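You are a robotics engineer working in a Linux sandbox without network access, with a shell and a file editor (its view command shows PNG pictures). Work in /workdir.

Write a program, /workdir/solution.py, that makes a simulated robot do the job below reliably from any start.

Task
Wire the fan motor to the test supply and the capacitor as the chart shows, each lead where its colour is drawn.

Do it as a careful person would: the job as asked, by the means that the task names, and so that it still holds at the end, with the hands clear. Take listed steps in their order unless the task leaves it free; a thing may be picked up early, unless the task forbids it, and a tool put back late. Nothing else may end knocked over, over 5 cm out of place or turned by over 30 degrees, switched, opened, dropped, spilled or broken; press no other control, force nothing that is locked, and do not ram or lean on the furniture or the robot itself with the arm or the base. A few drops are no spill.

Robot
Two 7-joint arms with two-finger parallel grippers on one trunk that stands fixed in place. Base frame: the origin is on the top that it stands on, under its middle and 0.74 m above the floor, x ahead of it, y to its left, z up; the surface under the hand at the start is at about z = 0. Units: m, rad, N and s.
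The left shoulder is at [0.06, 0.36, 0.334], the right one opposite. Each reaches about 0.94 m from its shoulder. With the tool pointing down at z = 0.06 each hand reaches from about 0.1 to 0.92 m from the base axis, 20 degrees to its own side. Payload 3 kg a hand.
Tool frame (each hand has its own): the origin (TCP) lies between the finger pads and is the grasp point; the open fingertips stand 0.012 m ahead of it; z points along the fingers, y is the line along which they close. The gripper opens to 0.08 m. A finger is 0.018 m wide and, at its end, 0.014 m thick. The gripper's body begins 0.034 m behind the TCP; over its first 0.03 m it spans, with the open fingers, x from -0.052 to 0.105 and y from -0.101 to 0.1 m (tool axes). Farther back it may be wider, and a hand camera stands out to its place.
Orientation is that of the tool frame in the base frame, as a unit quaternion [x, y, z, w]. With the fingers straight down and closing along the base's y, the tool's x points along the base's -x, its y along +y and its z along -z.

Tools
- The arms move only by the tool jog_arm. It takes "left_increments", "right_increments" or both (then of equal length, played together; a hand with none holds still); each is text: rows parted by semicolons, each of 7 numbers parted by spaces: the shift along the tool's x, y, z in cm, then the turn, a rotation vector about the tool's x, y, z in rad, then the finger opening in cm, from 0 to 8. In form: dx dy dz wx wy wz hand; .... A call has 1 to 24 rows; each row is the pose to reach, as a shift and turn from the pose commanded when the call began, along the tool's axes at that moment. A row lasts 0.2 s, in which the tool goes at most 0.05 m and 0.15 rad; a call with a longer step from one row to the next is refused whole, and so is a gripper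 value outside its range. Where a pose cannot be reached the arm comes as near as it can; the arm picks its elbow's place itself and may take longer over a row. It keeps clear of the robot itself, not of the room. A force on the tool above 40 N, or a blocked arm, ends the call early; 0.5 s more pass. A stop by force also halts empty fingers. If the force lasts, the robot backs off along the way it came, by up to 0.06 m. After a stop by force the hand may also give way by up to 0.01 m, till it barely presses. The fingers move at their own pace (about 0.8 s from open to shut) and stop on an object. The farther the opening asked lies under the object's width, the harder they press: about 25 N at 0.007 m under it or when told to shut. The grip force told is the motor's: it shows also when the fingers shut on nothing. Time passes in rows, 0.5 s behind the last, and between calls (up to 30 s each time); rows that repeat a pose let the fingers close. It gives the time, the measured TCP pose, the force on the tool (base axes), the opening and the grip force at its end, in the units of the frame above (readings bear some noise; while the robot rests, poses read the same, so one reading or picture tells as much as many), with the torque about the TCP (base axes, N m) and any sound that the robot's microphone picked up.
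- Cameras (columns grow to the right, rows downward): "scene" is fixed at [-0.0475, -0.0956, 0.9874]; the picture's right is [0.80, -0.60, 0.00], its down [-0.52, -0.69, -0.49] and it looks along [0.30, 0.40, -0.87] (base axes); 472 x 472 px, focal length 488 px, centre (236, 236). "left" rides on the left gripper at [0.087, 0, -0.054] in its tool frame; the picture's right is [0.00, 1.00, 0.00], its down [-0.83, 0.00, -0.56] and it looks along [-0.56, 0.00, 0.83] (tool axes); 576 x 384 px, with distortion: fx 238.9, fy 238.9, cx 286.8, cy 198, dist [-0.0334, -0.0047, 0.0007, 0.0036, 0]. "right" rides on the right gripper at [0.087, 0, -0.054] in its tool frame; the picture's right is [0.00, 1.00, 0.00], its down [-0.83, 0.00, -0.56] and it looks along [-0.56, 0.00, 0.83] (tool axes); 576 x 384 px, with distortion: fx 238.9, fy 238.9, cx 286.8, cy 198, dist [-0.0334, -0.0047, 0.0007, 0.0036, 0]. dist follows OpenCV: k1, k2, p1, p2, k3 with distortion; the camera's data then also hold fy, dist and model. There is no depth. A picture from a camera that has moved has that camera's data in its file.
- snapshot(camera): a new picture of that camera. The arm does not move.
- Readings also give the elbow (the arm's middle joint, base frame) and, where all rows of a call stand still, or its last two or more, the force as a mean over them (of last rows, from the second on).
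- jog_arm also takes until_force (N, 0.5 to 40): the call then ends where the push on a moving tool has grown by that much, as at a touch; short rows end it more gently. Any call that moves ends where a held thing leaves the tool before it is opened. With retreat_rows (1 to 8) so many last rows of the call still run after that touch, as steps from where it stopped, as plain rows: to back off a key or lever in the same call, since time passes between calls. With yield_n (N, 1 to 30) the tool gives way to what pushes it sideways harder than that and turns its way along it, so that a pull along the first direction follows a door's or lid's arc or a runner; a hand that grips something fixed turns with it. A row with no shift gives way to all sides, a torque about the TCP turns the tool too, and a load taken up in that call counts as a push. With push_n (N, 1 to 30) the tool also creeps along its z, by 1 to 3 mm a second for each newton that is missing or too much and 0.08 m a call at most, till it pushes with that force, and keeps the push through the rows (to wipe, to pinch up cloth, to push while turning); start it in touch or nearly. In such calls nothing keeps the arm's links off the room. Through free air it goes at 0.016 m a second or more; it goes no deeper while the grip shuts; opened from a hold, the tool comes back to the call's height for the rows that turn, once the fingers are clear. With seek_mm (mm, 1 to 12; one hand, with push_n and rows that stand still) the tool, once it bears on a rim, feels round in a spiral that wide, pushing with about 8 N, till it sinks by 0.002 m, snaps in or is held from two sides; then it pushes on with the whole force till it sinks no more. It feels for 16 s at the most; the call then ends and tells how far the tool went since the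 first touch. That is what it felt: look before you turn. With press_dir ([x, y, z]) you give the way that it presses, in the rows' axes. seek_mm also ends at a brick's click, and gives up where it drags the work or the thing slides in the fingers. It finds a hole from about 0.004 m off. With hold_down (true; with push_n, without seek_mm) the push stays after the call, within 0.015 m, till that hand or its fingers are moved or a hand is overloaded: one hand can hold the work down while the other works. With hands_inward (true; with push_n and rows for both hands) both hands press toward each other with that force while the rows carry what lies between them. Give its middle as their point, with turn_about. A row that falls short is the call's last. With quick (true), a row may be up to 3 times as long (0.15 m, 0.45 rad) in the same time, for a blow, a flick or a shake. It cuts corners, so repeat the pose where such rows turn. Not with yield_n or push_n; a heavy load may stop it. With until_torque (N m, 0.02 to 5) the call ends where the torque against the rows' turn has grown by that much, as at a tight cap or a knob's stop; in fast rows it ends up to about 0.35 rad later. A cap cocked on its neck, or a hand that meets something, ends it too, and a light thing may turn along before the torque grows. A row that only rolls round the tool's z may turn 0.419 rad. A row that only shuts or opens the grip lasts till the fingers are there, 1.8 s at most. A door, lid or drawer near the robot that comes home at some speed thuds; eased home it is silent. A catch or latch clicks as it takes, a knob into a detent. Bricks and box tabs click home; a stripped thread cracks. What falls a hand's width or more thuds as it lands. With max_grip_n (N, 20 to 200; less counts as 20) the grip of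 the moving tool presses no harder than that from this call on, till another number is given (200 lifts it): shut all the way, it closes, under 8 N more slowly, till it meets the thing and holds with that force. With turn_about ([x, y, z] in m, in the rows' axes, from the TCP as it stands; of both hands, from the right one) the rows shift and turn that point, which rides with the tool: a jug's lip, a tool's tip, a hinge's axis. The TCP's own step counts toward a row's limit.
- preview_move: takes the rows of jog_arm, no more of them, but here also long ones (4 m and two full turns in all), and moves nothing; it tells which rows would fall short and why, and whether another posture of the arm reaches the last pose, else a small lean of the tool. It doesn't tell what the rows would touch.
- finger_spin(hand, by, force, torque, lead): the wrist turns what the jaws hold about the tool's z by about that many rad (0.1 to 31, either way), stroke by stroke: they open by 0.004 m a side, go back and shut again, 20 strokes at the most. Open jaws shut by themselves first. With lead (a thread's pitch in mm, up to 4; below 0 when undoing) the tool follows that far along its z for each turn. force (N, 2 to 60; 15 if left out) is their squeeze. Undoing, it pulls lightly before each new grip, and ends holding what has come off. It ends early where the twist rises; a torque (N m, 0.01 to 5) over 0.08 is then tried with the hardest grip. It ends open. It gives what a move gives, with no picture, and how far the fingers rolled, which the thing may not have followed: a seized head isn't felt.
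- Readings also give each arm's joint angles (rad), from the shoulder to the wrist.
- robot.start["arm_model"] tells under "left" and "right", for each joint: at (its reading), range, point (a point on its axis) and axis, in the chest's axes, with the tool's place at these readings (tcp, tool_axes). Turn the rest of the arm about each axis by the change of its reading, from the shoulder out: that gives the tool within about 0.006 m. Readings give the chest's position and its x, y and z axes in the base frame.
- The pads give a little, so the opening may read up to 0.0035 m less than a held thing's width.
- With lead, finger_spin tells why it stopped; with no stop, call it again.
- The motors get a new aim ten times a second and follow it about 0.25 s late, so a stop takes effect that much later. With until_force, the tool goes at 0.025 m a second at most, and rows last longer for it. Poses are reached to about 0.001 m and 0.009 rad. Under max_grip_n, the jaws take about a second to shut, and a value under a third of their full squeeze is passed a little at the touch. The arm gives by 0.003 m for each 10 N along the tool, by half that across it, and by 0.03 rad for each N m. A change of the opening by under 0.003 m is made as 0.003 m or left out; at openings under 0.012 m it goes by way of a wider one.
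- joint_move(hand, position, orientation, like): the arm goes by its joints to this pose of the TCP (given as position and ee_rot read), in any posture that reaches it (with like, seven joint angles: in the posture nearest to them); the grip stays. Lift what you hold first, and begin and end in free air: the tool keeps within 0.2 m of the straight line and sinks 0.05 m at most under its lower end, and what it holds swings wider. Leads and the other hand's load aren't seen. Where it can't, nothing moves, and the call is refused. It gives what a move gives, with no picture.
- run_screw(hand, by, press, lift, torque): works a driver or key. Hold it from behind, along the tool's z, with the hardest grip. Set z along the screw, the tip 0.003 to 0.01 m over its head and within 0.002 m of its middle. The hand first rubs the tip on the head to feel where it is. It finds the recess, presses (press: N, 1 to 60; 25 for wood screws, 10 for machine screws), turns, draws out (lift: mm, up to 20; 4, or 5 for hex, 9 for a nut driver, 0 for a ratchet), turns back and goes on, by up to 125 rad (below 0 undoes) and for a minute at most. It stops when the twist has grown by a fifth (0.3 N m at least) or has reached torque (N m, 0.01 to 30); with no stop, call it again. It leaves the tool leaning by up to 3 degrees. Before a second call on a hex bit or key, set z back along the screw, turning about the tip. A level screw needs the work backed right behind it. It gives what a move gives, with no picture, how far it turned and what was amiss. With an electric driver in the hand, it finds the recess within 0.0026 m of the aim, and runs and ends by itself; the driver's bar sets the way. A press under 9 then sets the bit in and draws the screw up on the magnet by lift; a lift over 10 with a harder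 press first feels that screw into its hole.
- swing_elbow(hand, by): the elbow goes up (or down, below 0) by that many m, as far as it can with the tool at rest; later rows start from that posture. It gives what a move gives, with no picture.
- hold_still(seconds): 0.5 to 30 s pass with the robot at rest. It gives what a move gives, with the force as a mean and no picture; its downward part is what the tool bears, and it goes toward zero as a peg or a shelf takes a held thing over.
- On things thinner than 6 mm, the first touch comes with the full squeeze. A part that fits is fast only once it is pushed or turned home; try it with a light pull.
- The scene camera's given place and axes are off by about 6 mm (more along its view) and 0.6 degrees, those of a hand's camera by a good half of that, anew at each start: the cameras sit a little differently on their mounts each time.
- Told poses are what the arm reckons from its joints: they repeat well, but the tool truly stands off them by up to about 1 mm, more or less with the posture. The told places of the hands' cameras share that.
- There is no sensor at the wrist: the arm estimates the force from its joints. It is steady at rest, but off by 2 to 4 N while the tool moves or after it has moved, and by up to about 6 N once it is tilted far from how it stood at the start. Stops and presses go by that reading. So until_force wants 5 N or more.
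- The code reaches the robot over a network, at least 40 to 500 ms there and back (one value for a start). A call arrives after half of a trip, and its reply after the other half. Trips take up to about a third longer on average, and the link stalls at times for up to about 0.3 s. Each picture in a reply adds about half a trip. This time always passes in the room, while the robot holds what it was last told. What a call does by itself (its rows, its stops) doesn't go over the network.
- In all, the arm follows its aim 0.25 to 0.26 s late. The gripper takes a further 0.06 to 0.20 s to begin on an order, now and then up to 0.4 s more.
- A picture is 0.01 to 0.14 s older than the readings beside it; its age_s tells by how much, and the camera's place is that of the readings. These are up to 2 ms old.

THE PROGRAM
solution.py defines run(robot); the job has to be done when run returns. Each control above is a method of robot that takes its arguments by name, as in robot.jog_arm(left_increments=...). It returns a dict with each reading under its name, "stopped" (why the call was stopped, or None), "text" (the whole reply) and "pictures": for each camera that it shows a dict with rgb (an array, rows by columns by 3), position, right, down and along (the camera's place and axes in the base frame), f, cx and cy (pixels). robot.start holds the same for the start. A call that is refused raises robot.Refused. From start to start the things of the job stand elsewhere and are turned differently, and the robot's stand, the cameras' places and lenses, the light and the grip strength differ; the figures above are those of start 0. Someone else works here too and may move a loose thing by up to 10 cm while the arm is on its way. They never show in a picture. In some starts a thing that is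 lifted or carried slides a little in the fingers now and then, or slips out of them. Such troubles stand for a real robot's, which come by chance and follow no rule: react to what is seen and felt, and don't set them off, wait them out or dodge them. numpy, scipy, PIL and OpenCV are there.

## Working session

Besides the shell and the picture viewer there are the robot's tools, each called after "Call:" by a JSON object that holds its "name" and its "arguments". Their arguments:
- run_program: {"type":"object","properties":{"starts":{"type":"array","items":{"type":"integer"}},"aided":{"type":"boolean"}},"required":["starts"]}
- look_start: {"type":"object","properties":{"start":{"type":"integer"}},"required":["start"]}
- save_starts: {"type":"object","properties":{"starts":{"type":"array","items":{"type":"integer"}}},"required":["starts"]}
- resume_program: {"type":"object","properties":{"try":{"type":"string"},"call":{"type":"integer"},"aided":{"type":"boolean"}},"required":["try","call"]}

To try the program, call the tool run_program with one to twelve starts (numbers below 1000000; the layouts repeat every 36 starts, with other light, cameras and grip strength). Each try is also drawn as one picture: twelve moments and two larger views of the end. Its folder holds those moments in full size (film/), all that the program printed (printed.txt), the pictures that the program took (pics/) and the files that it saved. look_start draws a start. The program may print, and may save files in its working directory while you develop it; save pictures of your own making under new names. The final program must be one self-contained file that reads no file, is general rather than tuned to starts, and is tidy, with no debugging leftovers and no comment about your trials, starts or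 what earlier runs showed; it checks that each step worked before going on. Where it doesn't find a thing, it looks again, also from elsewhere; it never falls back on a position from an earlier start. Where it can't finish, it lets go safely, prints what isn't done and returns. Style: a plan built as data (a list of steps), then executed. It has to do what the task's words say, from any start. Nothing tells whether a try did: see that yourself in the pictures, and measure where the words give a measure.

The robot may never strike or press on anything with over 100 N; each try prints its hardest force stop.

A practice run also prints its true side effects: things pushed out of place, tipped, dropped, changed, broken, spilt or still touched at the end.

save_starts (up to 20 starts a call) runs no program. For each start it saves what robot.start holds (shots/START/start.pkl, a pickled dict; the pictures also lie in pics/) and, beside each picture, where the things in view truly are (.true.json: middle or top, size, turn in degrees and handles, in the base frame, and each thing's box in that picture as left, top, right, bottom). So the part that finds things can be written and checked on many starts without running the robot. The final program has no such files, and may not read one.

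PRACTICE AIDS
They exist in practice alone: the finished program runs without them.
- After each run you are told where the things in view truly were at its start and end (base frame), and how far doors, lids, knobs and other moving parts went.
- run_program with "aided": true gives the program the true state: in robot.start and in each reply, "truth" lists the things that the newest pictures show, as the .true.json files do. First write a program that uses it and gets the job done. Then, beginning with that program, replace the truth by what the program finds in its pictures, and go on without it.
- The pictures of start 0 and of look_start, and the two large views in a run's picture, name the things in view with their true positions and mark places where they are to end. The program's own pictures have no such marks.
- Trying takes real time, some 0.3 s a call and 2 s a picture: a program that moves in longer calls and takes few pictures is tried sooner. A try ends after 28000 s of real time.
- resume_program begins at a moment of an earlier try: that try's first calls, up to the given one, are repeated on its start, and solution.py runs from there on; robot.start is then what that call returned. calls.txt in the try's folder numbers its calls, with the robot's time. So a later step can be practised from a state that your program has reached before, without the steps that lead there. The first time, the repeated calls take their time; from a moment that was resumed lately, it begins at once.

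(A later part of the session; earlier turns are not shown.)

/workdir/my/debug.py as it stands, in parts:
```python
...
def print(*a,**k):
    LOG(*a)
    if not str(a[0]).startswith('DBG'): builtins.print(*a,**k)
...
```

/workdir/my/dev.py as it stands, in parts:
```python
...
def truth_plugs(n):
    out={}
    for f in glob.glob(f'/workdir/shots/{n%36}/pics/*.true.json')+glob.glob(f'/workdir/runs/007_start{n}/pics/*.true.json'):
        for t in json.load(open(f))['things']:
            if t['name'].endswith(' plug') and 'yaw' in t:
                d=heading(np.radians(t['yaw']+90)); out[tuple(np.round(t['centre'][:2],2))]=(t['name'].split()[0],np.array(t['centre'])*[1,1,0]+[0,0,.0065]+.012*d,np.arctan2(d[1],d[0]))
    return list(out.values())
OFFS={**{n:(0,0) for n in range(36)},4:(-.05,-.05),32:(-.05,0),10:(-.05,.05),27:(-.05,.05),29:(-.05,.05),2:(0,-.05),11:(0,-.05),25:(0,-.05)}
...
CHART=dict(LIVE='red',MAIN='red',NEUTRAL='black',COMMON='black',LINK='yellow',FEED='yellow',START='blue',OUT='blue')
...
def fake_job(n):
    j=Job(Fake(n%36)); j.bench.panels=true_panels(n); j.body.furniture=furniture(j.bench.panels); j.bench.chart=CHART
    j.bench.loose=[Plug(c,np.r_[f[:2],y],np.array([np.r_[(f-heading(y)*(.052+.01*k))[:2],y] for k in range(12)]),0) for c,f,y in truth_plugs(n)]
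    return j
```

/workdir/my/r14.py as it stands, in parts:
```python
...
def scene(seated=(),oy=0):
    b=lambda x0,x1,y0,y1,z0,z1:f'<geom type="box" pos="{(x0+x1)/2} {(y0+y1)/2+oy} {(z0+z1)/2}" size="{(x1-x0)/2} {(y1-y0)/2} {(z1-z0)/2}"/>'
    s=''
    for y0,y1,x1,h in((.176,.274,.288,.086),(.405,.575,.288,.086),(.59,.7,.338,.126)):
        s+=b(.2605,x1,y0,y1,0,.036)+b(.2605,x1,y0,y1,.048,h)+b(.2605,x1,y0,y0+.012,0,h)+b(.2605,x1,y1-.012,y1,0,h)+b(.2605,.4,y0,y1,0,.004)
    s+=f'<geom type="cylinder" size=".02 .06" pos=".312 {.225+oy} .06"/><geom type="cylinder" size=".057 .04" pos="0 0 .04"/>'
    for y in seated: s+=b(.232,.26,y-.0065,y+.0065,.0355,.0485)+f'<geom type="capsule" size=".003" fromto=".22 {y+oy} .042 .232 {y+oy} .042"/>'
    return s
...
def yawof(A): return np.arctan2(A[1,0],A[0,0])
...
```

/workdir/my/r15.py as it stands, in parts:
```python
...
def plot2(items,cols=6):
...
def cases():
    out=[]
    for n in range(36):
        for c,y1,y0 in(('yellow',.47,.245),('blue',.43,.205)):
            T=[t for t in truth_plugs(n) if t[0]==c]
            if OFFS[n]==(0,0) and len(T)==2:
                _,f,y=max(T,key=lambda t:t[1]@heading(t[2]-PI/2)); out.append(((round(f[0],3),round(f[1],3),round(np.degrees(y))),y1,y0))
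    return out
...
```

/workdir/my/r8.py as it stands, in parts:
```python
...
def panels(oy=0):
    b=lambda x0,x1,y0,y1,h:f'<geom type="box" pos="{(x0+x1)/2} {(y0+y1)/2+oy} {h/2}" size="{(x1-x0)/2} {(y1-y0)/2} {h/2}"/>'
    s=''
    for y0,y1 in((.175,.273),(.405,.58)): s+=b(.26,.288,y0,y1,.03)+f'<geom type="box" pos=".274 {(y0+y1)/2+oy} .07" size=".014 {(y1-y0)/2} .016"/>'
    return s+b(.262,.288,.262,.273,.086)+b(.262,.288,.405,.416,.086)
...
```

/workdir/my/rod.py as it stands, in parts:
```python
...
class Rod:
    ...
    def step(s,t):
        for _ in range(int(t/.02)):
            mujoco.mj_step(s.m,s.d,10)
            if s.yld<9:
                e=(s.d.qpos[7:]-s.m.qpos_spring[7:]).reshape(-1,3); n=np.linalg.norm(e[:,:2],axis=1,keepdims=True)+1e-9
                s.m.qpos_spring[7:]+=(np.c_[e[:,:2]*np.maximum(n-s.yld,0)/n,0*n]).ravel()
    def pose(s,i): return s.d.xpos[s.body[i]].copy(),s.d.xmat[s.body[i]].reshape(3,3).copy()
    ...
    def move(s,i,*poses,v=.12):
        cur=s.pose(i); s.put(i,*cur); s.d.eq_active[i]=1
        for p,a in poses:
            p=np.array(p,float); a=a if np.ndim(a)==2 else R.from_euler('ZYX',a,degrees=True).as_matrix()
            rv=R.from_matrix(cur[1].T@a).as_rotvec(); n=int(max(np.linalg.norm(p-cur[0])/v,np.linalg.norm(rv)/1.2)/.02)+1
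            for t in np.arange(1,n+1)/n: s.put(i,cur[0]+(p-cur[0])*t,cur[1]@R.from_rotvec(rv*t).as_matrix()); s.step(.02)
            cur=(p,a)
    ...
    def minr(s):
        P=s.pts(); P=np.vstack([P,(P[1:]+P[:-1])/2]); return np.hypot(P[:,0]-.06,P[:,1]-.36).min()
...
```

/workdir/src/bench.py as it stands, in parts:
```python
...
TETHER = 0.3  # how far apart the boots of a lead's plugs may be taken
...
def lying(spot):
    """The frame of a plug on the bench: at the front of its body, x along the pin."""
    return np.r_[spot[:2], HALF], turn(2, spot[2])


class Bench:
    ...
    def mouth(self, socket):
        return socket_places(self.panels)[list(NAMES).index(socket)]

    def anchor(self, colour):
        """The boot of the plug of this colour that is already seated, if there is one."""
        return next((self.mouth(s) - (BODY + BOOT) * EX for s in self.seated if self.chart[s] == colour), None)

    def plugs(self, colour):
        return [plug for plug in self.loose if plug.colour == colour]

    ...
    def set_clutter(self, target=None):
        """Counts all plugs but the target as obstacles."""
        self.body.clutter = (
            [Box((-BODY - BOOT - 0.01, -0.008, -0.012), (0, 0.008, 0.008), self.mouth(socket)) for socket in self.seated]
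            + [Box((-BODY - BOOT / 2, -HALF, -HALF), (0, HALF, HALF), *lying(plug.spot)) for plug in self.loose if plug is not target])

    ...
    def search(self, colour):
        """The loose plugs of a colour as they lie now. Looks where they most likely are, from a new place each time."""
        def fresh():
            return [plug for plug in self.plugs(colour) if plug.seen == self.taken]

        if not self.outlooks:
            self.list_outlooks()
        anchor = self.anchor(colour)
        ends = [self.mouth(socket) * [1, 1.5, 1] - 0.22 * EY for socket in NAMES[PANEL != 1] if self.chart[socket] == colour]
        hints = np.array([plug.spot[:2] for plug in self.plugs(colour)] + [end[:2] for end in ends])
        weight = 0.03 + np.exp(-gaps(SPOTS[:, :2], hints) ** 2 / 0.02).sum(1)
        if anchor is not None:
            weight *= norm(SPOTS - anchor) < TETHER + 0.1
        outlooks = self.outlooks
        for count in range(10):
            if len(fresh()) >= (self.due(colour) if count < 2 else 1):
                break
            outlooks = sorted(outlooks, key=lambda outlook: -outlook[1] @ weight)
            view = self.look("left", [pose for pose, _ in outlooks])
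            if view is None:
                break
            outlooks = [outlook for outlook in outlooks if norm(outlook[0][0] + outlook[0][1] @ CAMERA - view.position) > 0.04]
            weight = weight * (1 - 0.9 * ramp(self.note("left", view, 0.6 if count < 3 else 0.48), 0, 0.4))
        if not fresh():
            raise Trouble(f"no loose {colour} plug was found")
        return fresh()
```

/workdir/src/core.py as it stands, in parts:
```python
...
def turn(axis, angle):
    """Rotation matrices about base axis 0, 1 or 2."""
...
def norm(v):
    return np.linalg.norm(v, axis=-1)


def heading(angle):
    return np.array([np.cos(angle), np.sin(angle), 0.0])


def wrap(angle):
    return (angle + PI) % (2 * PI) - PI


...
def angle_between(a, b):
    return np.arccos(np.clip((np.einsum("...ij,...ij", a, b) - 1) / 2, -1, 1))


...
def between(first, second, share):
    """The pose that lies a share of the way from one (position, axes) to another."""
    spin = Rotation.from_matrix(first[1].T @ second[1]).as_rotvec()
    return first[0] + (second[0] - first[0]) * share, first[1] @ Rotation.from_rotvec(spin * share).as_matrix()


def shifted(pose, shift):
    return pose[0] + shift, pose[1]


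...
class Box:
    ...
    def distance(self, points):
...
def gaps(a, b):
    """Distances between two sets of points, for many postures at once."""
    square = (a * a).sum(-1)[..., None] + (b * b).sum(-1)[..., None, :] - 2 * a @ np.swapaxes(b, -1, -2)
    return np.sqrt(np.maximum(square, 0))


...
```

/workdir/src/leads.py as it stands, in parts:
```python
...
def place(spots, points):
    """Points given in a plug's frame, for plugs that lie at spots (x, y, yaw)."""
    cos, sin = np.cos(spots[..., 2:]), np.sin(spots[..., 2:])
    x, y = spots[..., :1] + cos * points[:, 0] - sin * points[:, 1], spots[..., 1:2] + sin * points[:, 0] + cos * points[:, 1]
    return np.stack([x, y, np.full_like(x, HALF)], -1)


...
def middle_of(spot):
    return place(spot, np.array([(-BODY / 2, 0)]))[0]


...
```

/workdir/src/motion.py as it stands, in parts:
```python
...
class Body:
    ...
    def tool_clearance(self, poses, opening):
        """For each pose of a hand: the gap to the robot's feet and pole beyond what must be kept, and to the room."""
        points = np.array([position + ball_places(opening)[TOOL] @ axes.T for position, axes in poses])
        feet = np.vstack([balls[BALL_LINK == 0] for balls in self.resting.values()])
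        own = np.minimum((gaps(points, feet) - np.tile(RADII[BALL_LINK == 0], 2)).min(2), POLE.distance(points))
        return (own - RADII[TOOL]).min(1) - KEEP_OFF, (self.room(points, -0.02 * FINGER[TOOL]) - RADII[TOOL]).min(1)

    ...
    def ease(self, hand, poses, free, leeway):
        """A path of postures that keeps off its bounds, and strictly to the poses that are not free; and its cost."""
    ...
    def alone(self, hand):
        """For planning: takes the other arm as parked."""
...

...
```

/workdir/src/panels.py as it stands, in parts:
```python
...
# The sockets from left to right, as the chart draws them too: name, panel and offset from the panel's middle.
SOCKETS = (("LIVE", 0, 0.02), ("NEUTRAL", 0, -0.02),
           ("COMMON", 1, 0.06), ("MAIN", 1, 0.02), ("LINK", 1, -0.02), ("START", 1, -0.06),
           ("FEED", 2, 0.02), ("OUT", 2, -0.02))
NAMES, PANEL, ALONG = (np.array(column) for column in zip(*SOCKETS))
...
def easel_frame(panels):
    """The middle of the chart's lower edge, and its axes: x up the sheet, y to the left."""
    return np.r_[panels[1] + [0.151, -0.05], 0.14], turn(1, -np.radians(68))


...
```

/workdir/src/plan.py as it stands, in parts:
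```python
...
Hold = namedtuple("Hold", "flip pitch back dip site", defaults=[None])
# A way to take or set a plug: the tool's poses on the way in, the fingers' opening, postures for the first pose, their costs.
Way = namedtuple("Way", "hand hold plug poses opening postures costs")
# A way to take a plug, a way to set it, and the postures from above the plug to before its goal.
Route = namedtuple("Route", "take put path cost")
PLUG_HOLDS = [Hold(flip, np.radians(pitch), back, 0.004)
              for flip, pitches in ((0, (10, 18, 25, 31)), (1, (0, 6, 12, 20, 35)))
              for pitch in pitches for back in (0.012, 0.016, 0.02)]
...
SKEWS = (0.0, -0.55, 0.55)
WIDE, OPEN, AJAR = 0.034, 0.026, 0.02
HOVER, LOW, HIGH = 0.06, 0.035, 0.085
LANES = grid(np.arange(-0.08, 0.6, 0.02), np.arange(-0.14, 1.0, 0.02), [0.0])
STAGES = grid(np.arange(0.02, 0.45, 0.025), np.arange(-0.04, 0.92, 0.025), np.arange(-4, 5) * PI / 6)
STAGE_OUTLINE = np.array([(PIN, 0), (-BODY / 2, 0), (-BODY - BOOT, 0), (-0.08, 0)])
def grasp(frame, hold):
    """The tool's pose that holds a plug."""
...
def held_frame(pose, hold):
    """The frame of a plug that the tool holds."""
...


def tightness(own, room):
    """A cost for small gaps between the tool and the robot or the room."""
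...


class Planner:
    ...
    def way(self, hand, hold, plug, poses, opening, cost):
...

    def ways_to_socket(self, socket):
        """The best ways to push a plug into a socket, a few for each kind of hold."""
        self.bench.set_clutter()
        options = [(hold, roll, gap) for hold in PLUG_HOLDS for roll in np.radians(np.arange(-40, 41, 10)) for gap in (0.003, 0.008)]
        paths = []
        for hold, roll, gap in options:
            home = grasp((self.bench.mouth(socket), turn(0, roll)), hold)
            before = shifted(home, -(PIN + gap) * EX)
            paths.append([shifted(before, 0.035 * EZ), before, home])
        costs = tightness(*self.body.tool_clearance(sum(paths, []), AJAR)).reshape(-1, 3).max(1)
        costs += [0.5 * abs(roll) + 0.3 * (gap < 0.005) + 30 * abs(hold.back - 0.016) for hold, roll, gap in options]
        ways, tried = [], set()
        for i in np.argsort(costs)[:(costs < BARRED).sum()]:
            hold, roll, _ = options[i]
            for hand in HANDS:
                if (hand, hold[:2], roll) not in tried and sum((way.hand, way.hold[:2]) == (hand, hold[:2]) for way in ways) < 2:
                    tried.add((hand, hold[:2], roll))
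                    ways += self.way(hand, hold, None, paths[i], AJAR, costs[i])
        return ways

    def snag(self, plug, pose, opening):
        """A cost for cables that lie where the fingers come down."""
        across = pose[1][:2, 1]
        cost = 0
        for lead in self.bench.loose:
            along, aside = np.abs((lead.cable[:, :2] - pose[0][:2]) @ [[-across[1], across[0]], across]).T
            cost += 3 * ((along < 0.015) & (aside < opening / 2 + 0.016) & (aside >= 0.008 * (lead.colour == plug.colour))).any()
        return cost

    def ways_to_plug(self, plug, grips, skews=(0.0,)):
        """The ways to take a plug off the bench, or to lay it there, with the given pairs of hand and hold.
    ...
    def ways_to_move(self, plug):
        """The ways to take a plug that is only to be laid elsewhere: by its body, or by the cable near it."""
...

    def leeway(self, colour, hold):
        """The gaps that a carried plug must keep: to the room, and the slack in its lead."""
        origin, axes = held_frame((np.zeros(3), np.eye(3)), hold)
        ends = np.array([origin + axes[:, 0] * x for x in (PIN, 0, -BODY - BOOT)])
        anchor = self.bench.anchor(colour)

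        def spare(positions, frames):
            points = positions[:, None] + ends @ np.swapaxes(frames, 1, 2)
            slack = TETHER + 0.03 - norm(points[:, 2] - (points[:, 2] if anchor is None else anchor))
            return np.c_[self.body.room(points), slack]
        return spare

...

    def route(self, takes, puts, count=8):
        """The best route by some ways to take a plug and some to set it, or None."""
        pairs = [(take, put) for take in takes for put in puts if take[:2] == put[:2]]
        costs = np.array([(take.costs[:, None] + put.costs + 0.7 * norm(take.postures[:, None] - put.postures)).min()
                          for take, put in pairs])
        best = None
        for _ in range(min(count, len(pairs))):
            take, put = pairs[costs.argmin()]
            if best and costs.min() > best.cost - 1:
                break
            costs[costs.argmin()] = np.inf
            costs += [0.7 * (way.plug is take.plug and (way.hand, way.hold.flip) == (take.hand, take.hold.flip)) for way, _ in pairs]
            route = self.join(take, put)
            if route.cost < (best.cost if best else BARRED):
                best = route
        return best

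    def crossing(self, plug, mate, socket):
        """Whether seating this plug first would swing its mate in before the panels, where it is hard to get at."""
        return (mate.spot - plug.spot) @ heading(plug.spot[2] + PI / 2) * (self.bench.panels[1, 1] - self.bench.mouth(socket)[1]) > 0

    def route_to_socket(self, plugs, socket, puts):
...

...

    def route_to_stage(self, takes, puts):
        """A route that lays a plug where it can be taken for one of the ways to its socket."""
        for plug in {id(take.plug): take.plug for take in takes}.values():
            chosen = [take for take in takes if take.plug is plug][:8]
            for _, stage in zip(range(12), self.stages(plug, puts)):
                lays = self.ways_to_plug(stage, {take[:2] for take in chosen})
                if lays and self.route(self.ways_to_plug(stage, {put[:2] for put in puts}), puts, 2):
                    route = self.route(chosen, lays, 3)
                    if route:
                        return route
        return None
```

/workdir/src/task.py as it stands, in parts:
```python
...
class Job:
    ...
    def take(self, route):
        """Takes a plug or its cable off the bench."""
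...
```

View /workdir/my/z.png

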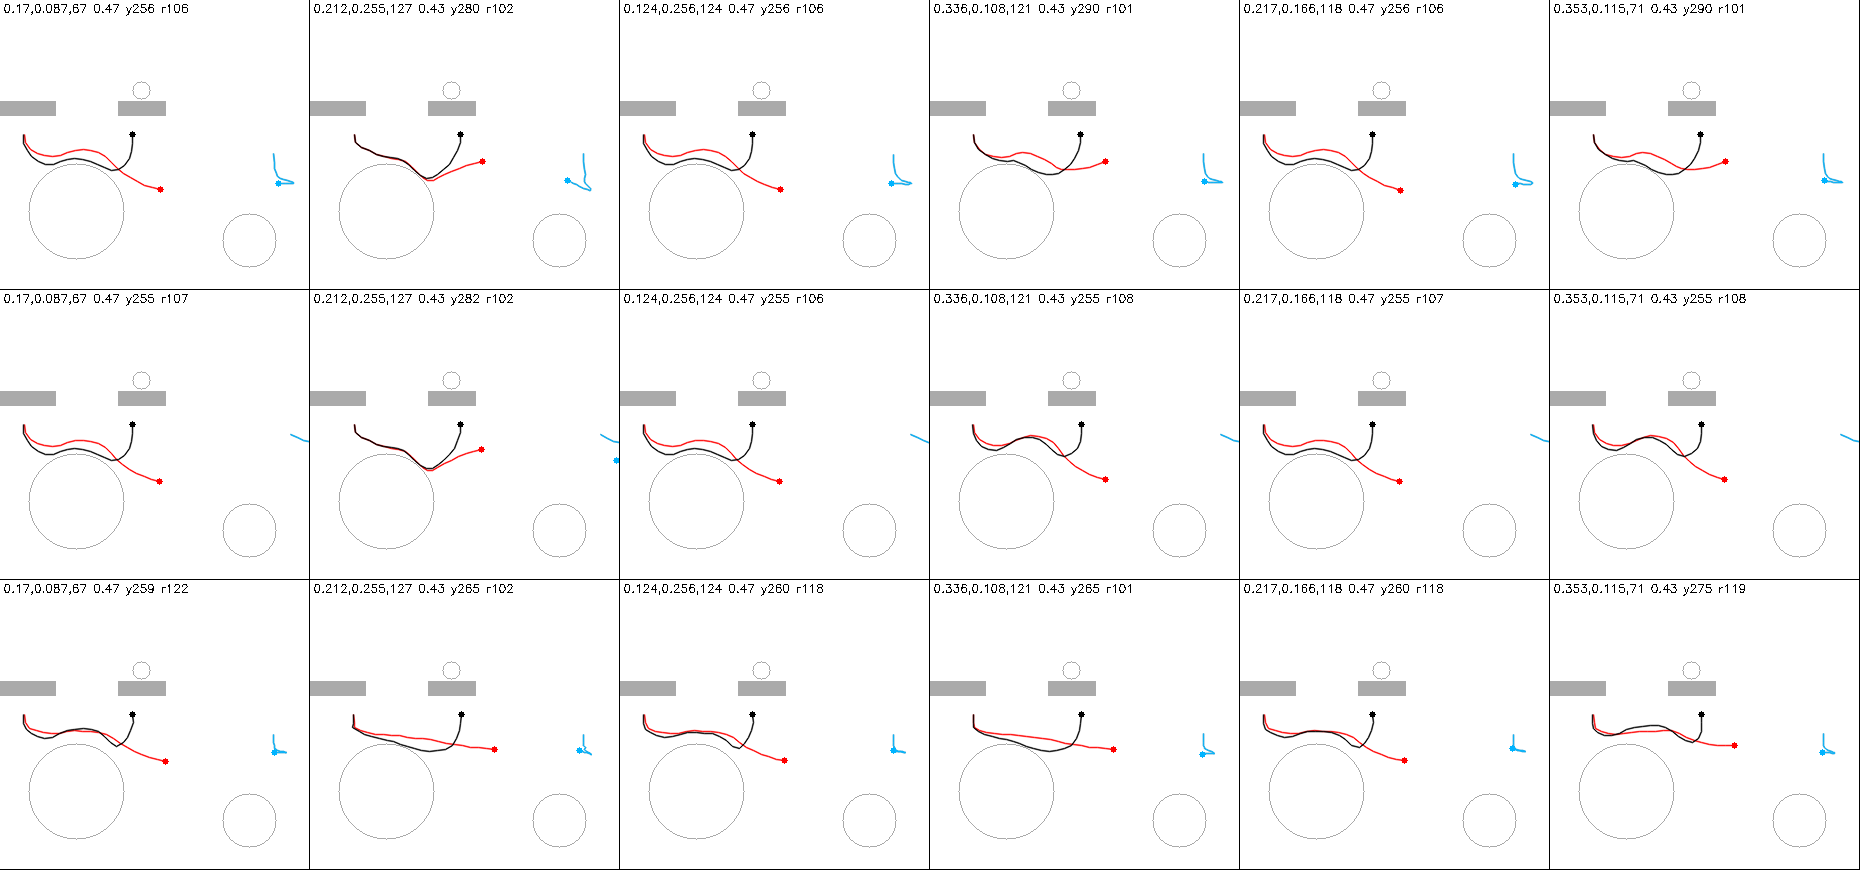

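```bash
cd /workdir && cat > my/r17.py <<'E'
exec(open('/workdir/my/r16.py').read().split("if __name__=='__main__':\n    C=")[0])
import copy
def laid(spot,y1,top,h,kk):
    k=dict(K,**kk); seated=(.245,.47) if y1<.45 else ()
    r=RD.Rod((spot[0],spot[1],np.radians(spot[2])),1,extra=scene(seated),**k); p,A=r.pose(0)
    r.move(0,(p+[0,0,.03],A),(top[:3],turn(2,np.radians(top[3]))),v=.05)
    r.move(0,((.235,.2,h+.1),np.eye(3)),((.235,.3,h),np.eye(3)),((.235,y1,max(h,.05)),np.eye(3)),((.235,y1,.042),np.eye(3)),((.26,y1,.042),np.eye(3)),v=.05); r.step(1)
    return r
def second(r,y0,via):
    r=copy.deepcopy(r); P1=r.pts(); p,A=r.pose(1); yaw=yawof(A)%(2*PI)
    R0=turn(2,yaw).T@A; X=turn(0,np.round(np.arctan2(R0[2,1],R0[1,1])/(PI/2))*PI/2)
    r.move(1,((p[0],p[1],.03),A),*[((x,y,z),turn(2,np.radians(a))@X) for x,y,z,a in via],v=.06); P2=r.pts()
    r.move(1,((.235,y0,.05),X),((.235,y0,.042),X),((.26,y0,.042),X),v=.06); r.step(1.5)
    return int(r.minr()*1000),[P1,P2,P1,r.pts()]
VIAS=[[(.13,.17,.03,255),(.16,.21,.05,270)],[(.13,.17,.03,255),(.17,.23,.05,270),(.21,.26,.06,315)],[(.1,.17,.03,240),(.14,.2,.04,240),(.19,.23,.06,290)],
      [(.1,.15,.03,225),(.13,.17,.04,225),(.17,.2,.05,270),(.22,.25,.06,320)],[(.15,.17,.03,270),(.21,.24,.06,315),(.235,.3,.06,350)],[(.12,.13,.1,260),(.17,.22,.12,260),(.19,.24,.08,290)]]
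def run1(a):
    spot,y1,y0,top,h,kk=a; r=laid(spot,y1,top,h,kk)
    return a,[second(r,y0,v) for v in VIAS]
if __name__=='__main__':
    C=cases(); jobs=[C[i]+((.22,-.05,.38,60),.05,kk) for kk in ({},dict(yld=.25),dict(yld=9),dict(yld=.35,w=.022,mp=.008)) for i in (0,3)]
    with Pool(2) as p: out=p.map(run1,jobs)
    for a,R in out: print(a[1],a[5],[r for r,_ in R])
    plot2([(f'{a[1]} {a[5]} r{r}',P) for a,R in out[:4] for r,P in R])
E
export OMP_NUM_THREADS=1; time python my/r17.py
```

```text
0.47 {} [126, 128, 127, 126, 131, 127]
0.43 {} [120, 131, 125, 126, 128, 117]
0.47 {'yld': 0.25} [158, 160, 162, 163, 148, 159]
0.43 {'yld': 0.25} [145, 148, 150, 151, 146, 149]
0.47 {'yld': 9} [122, 122, 122, 122, 121, 122]
0.43 {'yld': 9} [108, 107, 108, 107, 107, 108]
0.47 {'yld': 0.35, 'w': 0.022, 'mp': 0.008} [149, 150, 150, 145, 145, 138]
0.43 {'yld': 0.35, 'w': 0.022, 'mp': 0.008} [139, 140, 141, 140, 137, 130]
real	0m26.766s
user	0m45.555s
sys	0m0.359s
```

View /workdir/my/z.png

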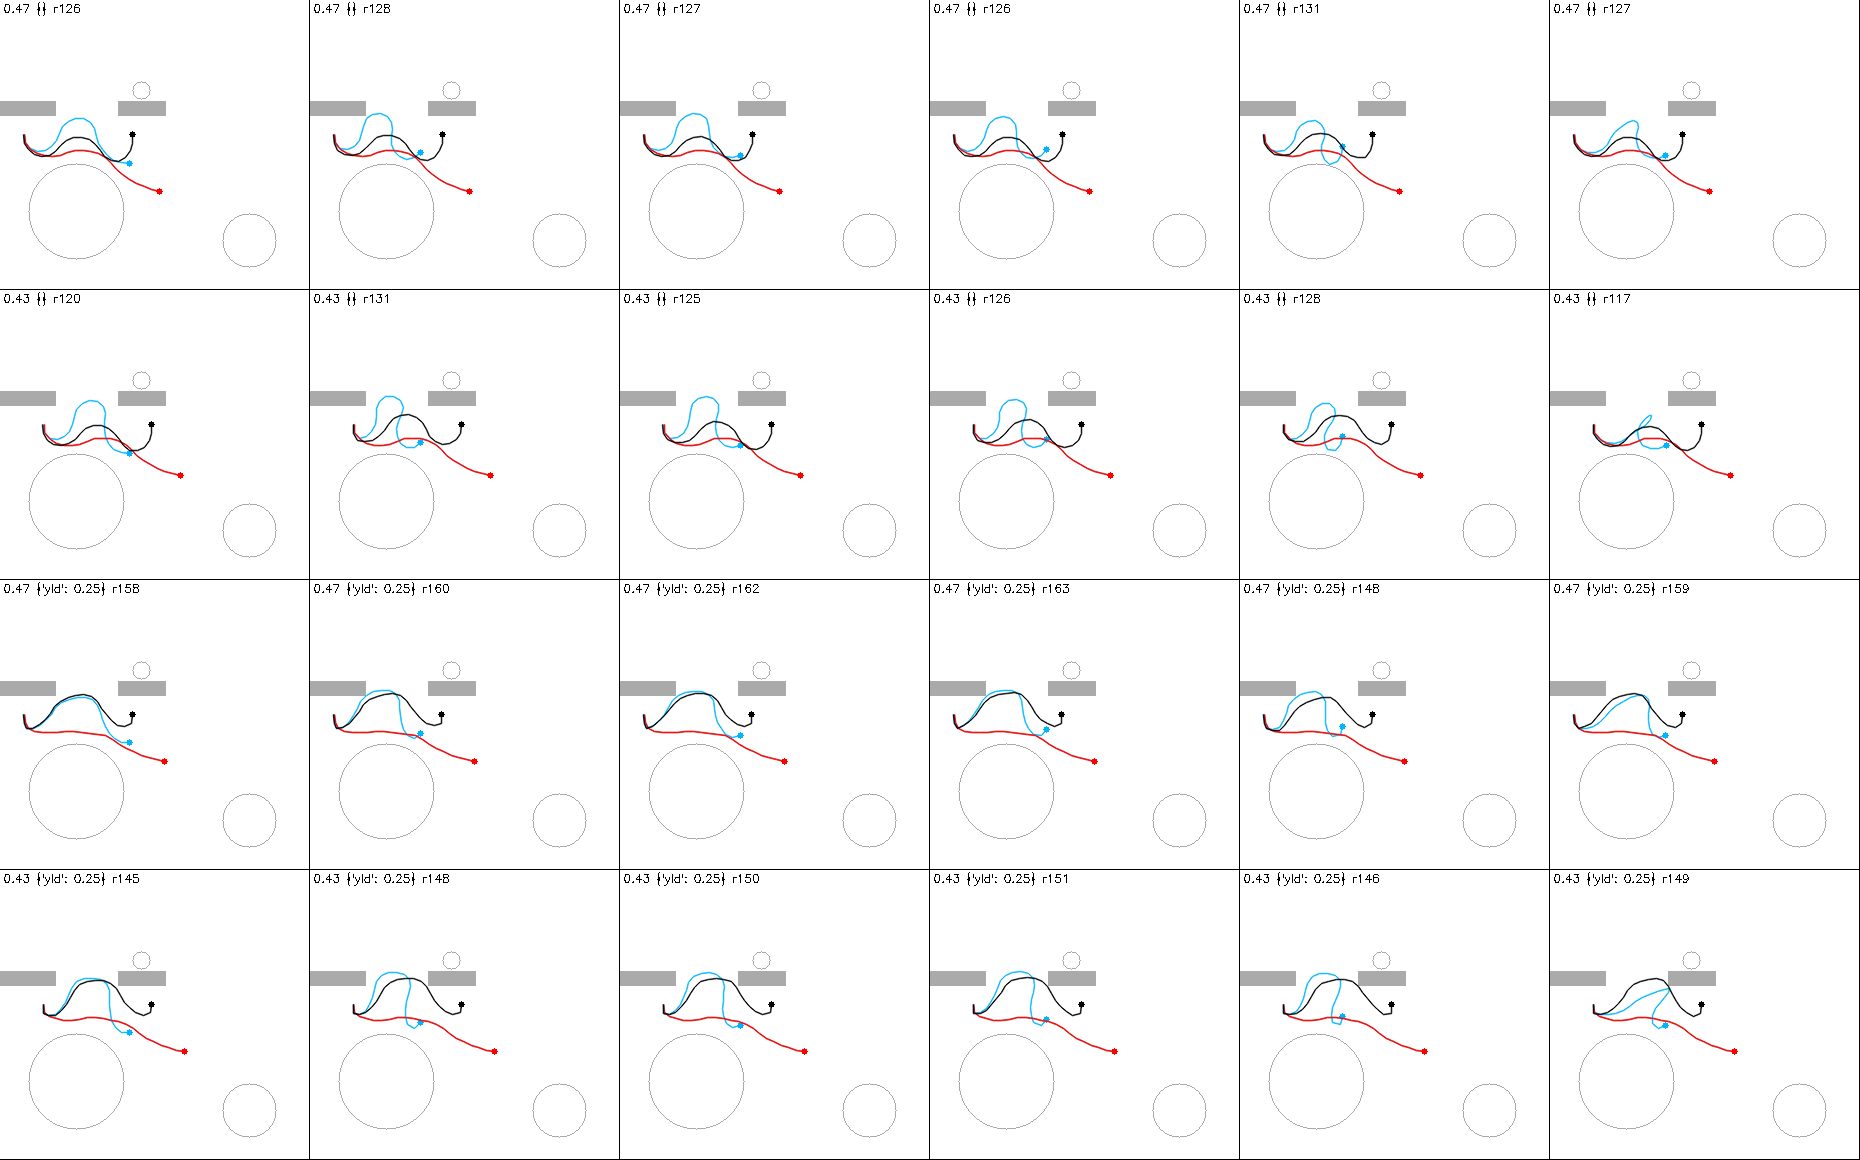

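```bash
cd /workdir && cp -r src bak/src_036
cat my/t2.py; cat my/fake.py; python - <<'E'
import re
p='/workdir/src/plan.py'; s=open(p).read()
s=s.replace('''# A way to take or set a plug: the tool's poses on the way in, the fingers' opening, postures for the first pose, their costs.
Way = namedtuple("Way", "hand hold plug poses opening postures costs")''','''# A way to take or set a plug: the tool's poses on the way in, the fingers' opening, postures for the first pose, their
# costs, and the frames that the plug is to pass before.
Way = namedtuple("Way", "hand hold plug poses opening postures costs via", defaults=[()])''')
s=s.replace('''HOVER, LOW, HIGH = 0.06, 0.035, 0.085
''','''HOVER, LOW = 0.06, 0.035
# What a plug passes on its way to a socket: x and y from that socket's panel, height, and yaw in degrees.
# A lead's first plug is lifted till the lead hangs free; it comes down to the motor so that the lead is laid out behind it.
FROM_RIGHT = ((-0.04, -0.54, 0.38, 60), (-0.025, -0.29, 0.15, 0), (-0.025, -0.19, 0.08, 0))
FROM_LEFT = ((-0.04, 0.37, 0.38, -60), (-0.025, 0.16, 0.11, 0))
# The second plug first feeds the slack in between the capacitor and the motor, where it is off the left arm's foot.
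FEEDING = ((-0.12, -0.055, 0.035, 260), (-0.09, 0, 0.06, 270), (-0.05, 0.03, 0.07, 315))
TO_SUPPLY = ((-0.03, 0.09, 0.08, 0),)
''')
s=s.replace('''np.arange(-4, 5) * PI / 6)''','''np.arange(-4, 5) * PI / 6)''')
a=s.index('    def ways_to_socket'); b=s.index('    def snag')
s=s[:a]+'''    def approach(self, socket, roll):
        """The frames that a plug is to pass on its way to a socket."""
        bench = self.bench
        panel, far = (PANEL[NAMES == name][0] for name in (socket, bench.partner(socket)))
        stations = {SUPPLY: TO_SUPPLY, CAPACITOR: FEEDING, MOTOR: FROM_LEFT if far == SUPPLY else FROM_RIGHT}[panel]
        if panel == MOTOR and bench.partner(socket) in bench.seated:
            stations = stations[-1:]
        return [(np.r_[bench.panels[panel] + (x, y), z], turn(2, np.radians(yaw)) @ turn(0, roll * (yaw == 0)))
                for x, y, z, yaw in stations]

    def ways_to_socket(self, socket):
        """The best ways to push a plug into a socket, a few for each kind of hold."""
        self.bench.set_clutter()
        options = [(hold, roll, gap) for hold in PLUG_HOLDS for roll in np.radians(np.arange(-40, 41, 10)) for gap in (0.003, 0.008)]
        paths = []
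        for hold, roll, gap in options:
            home = grasp((self.bench.mouth(socket), turn(0, roll)), hold)
            before = shifted(home, -(PIN + gap) * EX)
            paths.append([shifted(before, 0.035 * EZ), before, home])
        costs = tightness(*self.body.tool_clearance(sum(paths, []), AJAR)).reshape(-1, 3).max(1)
        costs += [0.5 * abs(roll) + 0.3 * (gap < 0.005) + 30 * abs(hold.back - 0.016) for hold, roll, gap in options]
        ways, tried = [], set()
        for i in np.argsort(costs)[:(costs < BARRED).sum()]:
            hold, roll, _ = options[i]
            for hand in HANDS:
                if (hand, hold[:2], roll) not in tried and sum((way.hand, way.hold[:2]) == (hand, hold[:2]) for way in ways) < 2:
                    tried.add((hand, hold[:2], roll))
                    ways += [way._replace(via=self.approach(socket, roll)) for way in self.way(hand, hold, None, paths[i], AJAR, costs[i])]
        return ways

'''+s[b:]
a=s.index('    def leeway'); b=s.index('    def route(self')
s=s[:a]+'''    def leeway(self, plug, hold):
        """The gaps that a carried plug must keep: to the room, and the slack in its lead."""
        origin, axes = held_frame((np.zeros(3), np.eye(3)), hold)
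        ends = np.array([origin + axes[:, 0] * x for x in (PIN, 0, -BODY - BOOT)])
        anchor = self.bench.anchor(plug.colour)

        def spare(positions, frames):
            points = positions[:, None] + ends @ np.swapaxes(frames, 1, 2)
            slack = TETHER + 0.05 - norm(points[:, 2] - (points[:, 2] if anchor is None else anchor))
            return np.c_[self.body.room(points), slack]
        return spare

    def lane(self, begin, end):
        """Points on the bench between two places that lead round the panels' front, so that a cable stays free."""
        if self.lanes is None:
            supply, motor, capacitor = np.c_[self.bench.panels, np.zeros(3)]
            blocks = [Box((0, -0.055, -1), (1, 0.055, 1), panel) for panel in (supply, capacitor)]
            blocks += [Box((0, -0.085, -1), (1, 0.1, 1), motor), Box((-1, -0.06, -1), (0.09, 0.06, 1)),
                       Box((-1, -0.09, -1), (0.09, 0.09, 1), self.body.arms["left"].shoulder)]
            toll = 1 + 8 * np.exp(-np.min([block.distance(LANES) for block in blocks], 0) / 0.02)
            lengths = gaps(LANES, LANES)
            self.lanes = lengths * (lengths < 0.046) * (toll + toll[:, None])
        first, last = gaps(np.array([begin, end]), LANES).argmin(1)
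        previous, nodes = dijkstra(self.lanes, indices=last, return_predecessors=True)[1], [first]
        while nodes[-1] != last:
            nodes.append(previous[nodes[-1]])
        points = np.vstack([begin, LANES[nodes[1:-1]], end]) * [1, 1, 0]
        points[1:-1] = (points[:-2] + 2 * points[1:-1] + points[2:]) / 4
        return points

    def carrying(self, begin, via, end, hold):
        """The tool's poses as it carries a plug from one pose to another: along a lane, and on through the given frames."""
        first, second, *rest = [held_frame(begin, hold), *via, held_frame(end, hold)]
        points = self.lane(first[0], second[0])
        lengths = np.r_[0, np.cumsum(norm(np.diff(points, axis=0)) + 1e-6)]
        frames = [first]
        for point, share in zip(points[1:-1], lengths[1:] / lengths[-1]):
            origin, axes = between(first, second, share)
            frames.append((point + max(origin[2], LOW) * EZ, axes))
        frames += [second] + rest
        effort = np.cumsum([0] + [norm(b[0] - a[0]) / 0.03 + angle_between(a[1], b[1]) / 0.2 for a, b in zip(frames, frames[1:])])
        marks = np.interp(np.linspace(0, effort[-1], int(effort[-1]) + 3), effort, np.linspace(0, len(frames) - 1.000001, len(frames)))
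        return [grasp(between(*frames[int(mark):int(mark) + 2], mark % 1), hold) for mark in marks]

    def join(self, take, put):
        """The route by a way to take a plug and a way to set it."""
        body, hand = self.body, take.hand
        self.bench.set_clutter(take.plug)
        carried = self.carrying(between(*take.poses, 0.55), put.via, between(*put.poses[:2], 0.55 if put.plug else 0.2), take.hold)
        poses = take.poses + carried + put.poses[1:] + put.poses[:1]
        free = np.pad(np.ones(len(carried) - 2, bool), (3, len(put.poses) + 1))
        with body.alone(hand):
            path, cost = body.ease(hand, poses, free, self.leeway(take.plug, take.hold))
        path = np.vstack([path[0], path[2:2 + len(carried)]])
        print("DBG   route", take.plug.colour, take.plug.spot.round(3), hand, take.hold.flip, round(np.degrees(take.hold.pitch)), take.hold.back, take.hold.site and np.round(take.hold.site, 2), "cost", round(take.costs.min(), 1), round(put.costs.min(), 1), round(cost, 1), len(path))
        return Route(take, put, path, cost + take.costs.min() + put.costs.min() + 0.1 * body.effort(hand, path[0]))

'''+s[b:]
a=s.index('    def crossing'); b=s.index('    def route_to_stage')
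s=s[:a]+'''    def route_to_socket(self, plug, puts):
        self.bench.set_clutter(plug)
        return self.route(self.ways_to_plug(plug, {put[:2] for put in puts}, SKEWS), puts)

    def stages(self, plug, puts):
        """Open spots to which a plug can be moved and from which it can be taken to its socket, the nearest first."""
        body, bench = self.body, self.bench
        bench.set_clutter(plug)
        facing = np.arctan2(*puts[0].via[0][1][1::-1, 0])
        spots = STAGES + [0, 0, facing]
        outline = place(spots, STAGE_OUTLINE)
        strewn = np.vstack([np.zeros((1, 3))] + [np.vstack([lead.cable, middle_of(lead.spot)]) for lead in bench.loose
                                                 if lead.colour != plug.colour])
        free = np.min([body.room(outline, -1.0).min(1), gaps(outline[..., :2], strewn[:, :2])[:, :3].min((1, 2)),
                       norm(outline - body.arms["left"].shoulder * [1, 1, 0]).min(1) - 0.12, outline[..., 0].min(1) + 0.03], 0)
        shift, spin = norm(spots[:, :2] - plug.spot[:2]), np.abs(STAGES[:, 2] - wrap(plug.spot[2] - facing))
        costs = 12 * shift + 0.8 * spin + 0.3 * np.abs(STAGES[:, 2]) + 5 * np.exp(-free.clip(0) / 0.025)
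        costs += 0.5 * len(self.failures) * body.random.random(len(spots)) + BARRED * ((shift < 0.03) | (spin > 3))
        anchor = bench.anchor(plug.colour)
        if anchor is not None:
            costs += BARRED * (np.abs(norm(outline[:, 2] - anchor) - 0.2) > TETHER - 0.2)
        tried, holds = [], {put.hold for put in puts}
        for spot in spots[np.argsort(costs)[:min((costs < BARRED).sum(), 1500)]]:
            if any(norm(spot[:2] - old[:2]) < 0.06 and abs(wrap(spot[2] - old[2])) < 0.6 for old in tried):
                continue
            bench.set_clutter(plug)
            own, room = body.tool_clearance([grasp(lying(spot), hold) for hold in holds], 2 * OPEN)
            if np.minimum(own - 0.02, room - 0.01).max() > 0:
                tried.append(spot)
                yield plug._replace(spot=spot, cable=plug.cable[:0])

'''+s[b:]
open(p,'w').write(s)
p='/workdir/src/panels.py'; s=open(p).read()
s=s.replace('''SOCKETS = (("LIVE", 0, 0.02), ("NEUTRAL", 0, -0.02),
           ("COMMON", 1, 0.06), ("MAIN", 1, 0.02), ("LINK", 1, -0.02), ("START", 1, -0.06),
           ("FEED", 2, 0.02), ("OUT", 2, -0.02))''','''SUPPLY, MOTOR, CAPACITOR = range(3)
SOCKETS = (("LIVE", SUPPLY, 0.02), ("NEUTRAL", SUPPLY, -0.02),
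           ("COMMON", MOTOR, 0.06), ("MAIN", MOTOR, 0.02), ("LINK", MOTOR, -0.02), ("START", MOTOR, -0.06),
           ("FEED", CAPACITOR, 0.02), ("OUT", CAPACITOR, -0.02))''').replace('panels[1] +','panels[MOTOR] +')
open(p,'w').write(s)
p='/workdir/src/bench.py'; s=open(p).read()
s=s.replace('''    def anchor(self''','''    def partner(self, socket):
        """The socket at the other end of the same lead."""
        return next(name for name in NAMES if name != socket and self.chart[name] == self.chart[socket])

    def anchor(self''').replace('NAMES[PANEL != 1]','NAMES[PANEL != MOTOR]')
open(p,'w').write(s)
E
cat > my/t30.py <<'E'
exec(open('/workdir/my/dev.py').read())
from multiprocessing import Pool
import builtins
def print(*a): pass
def head(P): return max(P,key=lambda p:sum((m.spot-p.spot)@heading(p.spot[2]+PI/2) for m in P))
def desc(r): 
    h=r.take.hold; roll=np.degrees(Rotation.from_matrix(held_frame(r.put.poses[-1],h)[1]).as_rotvec()[0])
    return f"{r.take.hand[0]}{h.flip}/{np.degrees(h.pitch):.0f}"+(f"/{roll:.0f}" if not r.put.plug else '')+('c' if h.site else 's' if r.take.opening==WIDE else '')+f":{r.cost:.0f}"
def one(n):
    j=fake_job(n); b=j.bench; pl=j.planner; out=[]
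    for pair in ((('LINK','FEED'),('START','OUT')),(('COMMON','NEUTRAL'),('MAIN','LIVE'))):
        for s,s2 in sorted(pair,key=lambda p:np.mean([q.spot[0] for q in b.plugs(CHART[p[0]])] or [0])):
            P=b.plugs(CHART[s]); t=time.time()
            if len(P)==2:
                H=head(P); puts=pl.ways_to_socket(s); r=pl.route_to_socket(H,puts); txt=desc(r) if r else ''
                if not r and puts:
                    r=pl.route_to_stage(pl.ways_to_move(H),puts); txt='STAGE '+desc(r) if r else 'NONE'
                out.append(f"{s[:3]}({H.spot[0]:.2f},{H.spot[1]:.2f},{np.degrees(H.spot[2]):.0f}) {txt or 'NOPUT'} {time.time()-t:.0f}s")
            b.loose=[p for p in b.loose if p.colour!=CHART[s]]; b.seated|={s,s2}
    return f'{n} '+' | '.join(out)
if __name__=='__main__':
    with Pool(2) as p:
        for o in p.imap(one,[int(a) for a in sys.argv[1:]] or range(36)): builtins.print(o,flush=True)
E
export OMP_NUM_THREADS=1; time python my/t30.py 0 1 2 3 5 6 7 8
```

```text
exec(open('/workdir/my/dev.py').read())
V=os.environ.get('V')
for n in map(int,sys.argv[1:]):
    P=print
    if not V: print=lambda *a:None
    j=fake_job(n); b=j.body; pl=j.planner; b.park('right'); out=[]; t=time.time()
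    for sock in ("FEED", "LINK", "OUT", "START", "NEUTRAL", "COMMON", "LIVE", "MAIN"):
        c=CHART[sock]; S=j.bench.plugs(c); print(sock,round(time.time()-t,1))
        if not S: out.append('?'); j.bench.seated.add(sock); continue
        puts=pl.ways_to_socket(sock)
        r=pl.route_to_socket(S,sock,puts); tag=''
        if not r and puts:
            takes=sorted((w for p in S for w in pl.ways_to_move(p)),key=lambda w:w.costs.min()); r=pl.route_to_stage(takes,puts); tag=('c' if r[0].hold.site else 'm')+f'{norm(r[0].plug.spot[:2]-r[1].plug.spot[:2])*100:.0f}' if r else f'--{len(takes)}'
        if r: sp=r[0].plug; out.append(f"{r[0].hand[0]}{r[0].hold.flip}/{np.degrees(r[0].hold.pitch):.0f}{'' if len(S)<2 else 'FR'[int(sp.spot[0]==max(p.spot[0] for p in S))]}{tag}:{r.cost:.0f}")
        else: out.append(tag or 'NOPUT'); sp=S[0]
        j.bench.loose=[p for p in j.bench.loose if p is not sp]; j.bench.seated.add(sock)
    print=P
    print(f'{n:2} {str(OFFS[n]):14}',' '.join(f'{o:13}' for o in out),round(time.time()-t),flush=True)
import pickle,copy
class Fake:
    class Refused(Exception): pass
    def __init__(s,n):
        s.start=pickle.load(open(f'/workdir/shots/{n}/start.pkl','rb')); s.st={k:v for k,v in s.start.items() if k!='pictures'}; s.n=0
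    def joint_move(s,hand,position,orientation,like):
        s.st=dict(s.st); s.st[hand+'_position']=position; s.st[hand+'_ee_rot']=orientation; s.st[hand+'_joint angles']=like; s.n+=1
        return s.st
    def snapshot(s,camera):
        print('snap',camera,np.round(s.st[camera+'_position'],3),np.round(s.st[camera+'_joint angles'],2),s.n); return s.start
0 LIN(0.17,0.09,67) l1/20/-30:12 5s | STA(0.21,0.25,127) NONE 1s | MAI(0.26,0.75,-83) l0/10/-10:5 1s
1 LIN(0.12,0.26,124) STAGE r0/20:4 12s | STA(0.34,0.11,121) l1/6/-10:11 2s | COM(0.02,0.73,-113) l1/20/-10:3 1s | MAI(0.19,0.68,-51) l0/10/-10:5 1s
2 STA(0.25,0.09,81) r1/0/40s:9 1s | COM(0.13,0.61,-59) l1/35/-20:5 2s
3 STA(0.34,0.13,102) l1/6/-10s:11 1s | COM(0.06,0.67,-66) l1/20/-10:3 1s | MAI(0.38,0.78,-124) l0/10/-10:5 1s
5 STA(0.35,0.08,58) l1/6/-10:9 1s | COM(0.10,0.72,-81) l1/20/-10:3 1s | MAI(0.39,0.74,-81) l0/10/-10:6 1s
6 LIN(0.22,0.17,118) l1/20/-20s:11 9s | STA(0.42,0.07,66) l1/6/-10:10 2s | COM(0.11,0.68,-109) l1/35/-10:3 3s | MAI(0.36,0.77,-113) l1/20/-10:5 2s
7 LIN(0.19,0.10,83) l1/20/-30s:11 9s | STA(0.35,0.12,71) l1/6/-10:9 1s
8 LIN(0.20,0.11,122) l1/20/-20:7 7s | STA(0.38,0.12,97) l1/6/-10:10 1s | COM(0.12,0.63,-116) l1/20/-10:4 2s | MAI(0.31,0.77,-88) l0/10/-10:5 1s
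real	0m41.970s
user	1m9.235s
sys	0m1.366s
```

```bash
cd /workdir && cat > my/t31.py <<'E'
exec(open('/workdir/my/dev.py').read())
for n in range(36):
    T=truth_plugs(n); o=[]
    for c in ('yellow','blue','black','red'):
        P=[t for t in T if t[0]==c]
        if P: m=np.mean([p[1] for p in P],0); o.append(f"{c[:3]}{len(P)} {m[0]:.2f},{m[1]:.2f},{np.degrees(P[0][2]):4.0f}")
        else: o.append(' '*19)
    print(f'{n:2}',' | '.join(o),OFFS[n] if OFFS[n]!=(0,0) else '')
E
python my/t31.py; ls runs | head -80 | tr '\n' ' '; ls runs/007_start5 runs/007_start5/pics | head -30
```

```text
 0 yel2 0.15,0.10,  67 | blu2 0.19,0.24, 127 |                     | red2 0.29,0.75, -83 
 1 yel2 0.10,0.24, 124 | blu2 0.31,0.09, 121 | bla2 0.07,0.71,-113 | red2 0.21,0.70, -51 
 2 yel1 0.15,0.06,  87 | blu2 0.22,0.10,  81 | bla2 0.15,0.62, -59 | red1 0.40,0.70, -70 (0, -0.05)
 3                     | blu2 0.31,0.13, 102 | bla2 0.09,0.68, -66 | red2 0.40,0.76,-124 
 4 yel1 0.16,0.17,  83 | blu2 0.34,0.06,  56 |                     | red2 0.33,0.67, -84 (-0.05, -0.05)
 5                     | blu2 0.33,0.10,  58 | bla2 0.13,0.73, -81 | red2 0.42,0.74, -81 
 6 yel2 0.19,0.15, 118 | blu2 0.39,0.08,  66 | bla2 0.14,0.67,-109 | red2 0.38,0.76,-113 
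 7 yel2 0.16,0.10,  83 | blu2 0.33,0.12,  71 |                     |                     
 8 yel2 0.18,0.09, 122 | blu2 0.35,0.12,  97 | bla2 0.14,0.61,-116 | red2 0.34,0.78, -88 
 9                     |                     |                     | red2 0.36,0.76, -91 
10 yel2 0.13,0.23,  74 | blu2 0.22,0.14,  95 |                     | red1 0.35,0.75, -79 (-0.05, 0.05)
11 yel2 0.07,0.14, 105 | blu2 0.32,0.05,  78 |                     | red2 0.42,0.67, -76 (0, -0.05)
12 yel2 0.19,0.20,  59 | blu2 0.39,0.10, 102 |                     | red2 0.34,0.74,-120 
13                     | blu2 0.32,0.09,  98 | bla2 0.14,0.68, -64 | red2 0.43,0.65,-110 
14                     | blu2 0.35,0.08,  76 | bla2 0.16,0.75,-117 | red2 0.35,0.78, -70 
15 yel2 0.20,0.08,  57 | blu2 0.36,0.13, 120 | bla1 0.13,0.73, -89 |                     
16 yel2 0.08,0.21, 116 | blu2 0.18,0.16, 117 | bla2 0.12,0.65, -74 | red2 0.22,0.72, -61 
17 yel2 0.07,0.20, 123 | blu1 0.43,0.17, 122 | bla2 0.19,0.74,-106 | red2 0.32,0.75, -84 
18 yel2 0.19,0.12,  72 | blu2 0.36,0.11, 104 | bla2 0.15,0.75, -66 | red2 0.36,0.77, -74 
19 yel2 0.19,0.25,  56 | blu2 0.39,0.11,  86 | bla2 0.20,0.78, -90 | red2 0.31,0.77, -92 
20 yel1 0.16,0.25, 112 |                     | bla2 0.18,0.69, -69 | red2 0.36,0.78,-125 
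21                     | blu2 0.39,0.10,  87 | bla2 0.13,0.74, -75 | red2 0.24,0.73, -94 
22                     | blu2 0.43,0.13,  86 |                     | red1 0.23,0.72, -92 
23 yel2 0.18,0.09,  58 | blu2 0.29,0.15,  82 |                     | red2 0.33,0.79,-124 
24 yel2 0.18,0.12,  92 | blu2 0.29,0.13,  53 |                     | red2 0.40,0.79,-103 
25                     |                     | bla2 0.18,0.57, -94 | red2 0.33,0.69, -94 (0, -0.05)
26 yel2 0.16,0.23, 115 | blu2 0.39,0.15,  81 | bla1 0.21,0.68, -56 | red2 0.34,0.79,-100 
27 yel2 0.09,0.23,  54 | blu2 0.33,0.18,  80 | bla2 0.02,0.70, -69 | red2 0.15,0.76,-114 (-0.05, 0.05)
28 yel2 0.15,0.14, 113 | blu2 0.39,0.10, 109 | bla2 0.16,0.63, -52 | red2 0.28,0.73,-114 
29 yel2 0.02,0.25,  84 | blu1 0.26,0.18,  94 | bla2 0.09,0.75, -84 | red2 0.22,0.81, -84 (-0.05, 0.05)
30 yel2 0.19,0.09, 117 | blu2 0.34,0.12,  92 | bla1 0.19,0.65, -68 | red2 0.30,0.77, -56 
31 yel2 0.16,0.17, 123 | blu2 0.37,0.14,  51 |                     | red2 0.43,0.71, -83 
32 yel2 0.13,0.23, 115 | blu1 0.24,0.12,  50 | bla2 0.08,0.71, -81 | red2 0.31,0.74, -74 (-0.05, 0)
33                     | blu2 0.20,0.18,  71 | bla2 0.20,0.76,-114 | red2 0.19,0.65,-107 
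34                     | blu2 0.35,0.14,  97 | bla2 0.20,0.64, -74 | red2 0.28,0.72, -83 
35 yel2 0.21,0.21,  88 | blu2 0.30,0.09,  97 | bla2 0.21,0.80, -81 | red2 0.34,0.79, -69 
002_start1 004_start0 005_start13 005_start29 006_start27 006_start29 007_start0 007_start1 007_start10 007_start11 007_start2 007_start3 007_start4 007_start5 007_start6 007_start7 007_start8 007_start9 008_start5 009_start5 010_start5 011_start5 012_start5 013_start5 014_start3 015_start16 015_start5 016_start16 017_start16 018_start16 019_start5 020_start0 020_start13 021_start0 022_start19 022_start5 022_start8 023_start5 024_start19 025_start19 026_start19 027_start5 028_start5 029_start5 030_start5 031_start5 032_start5 033_start5 034_start5 035_start5 036_start5 runs/007_start5:
calls.txt
film.png
printed.txt
solution.pyls: cannot access 'runs/007_start5/pics': No such file or directory
```

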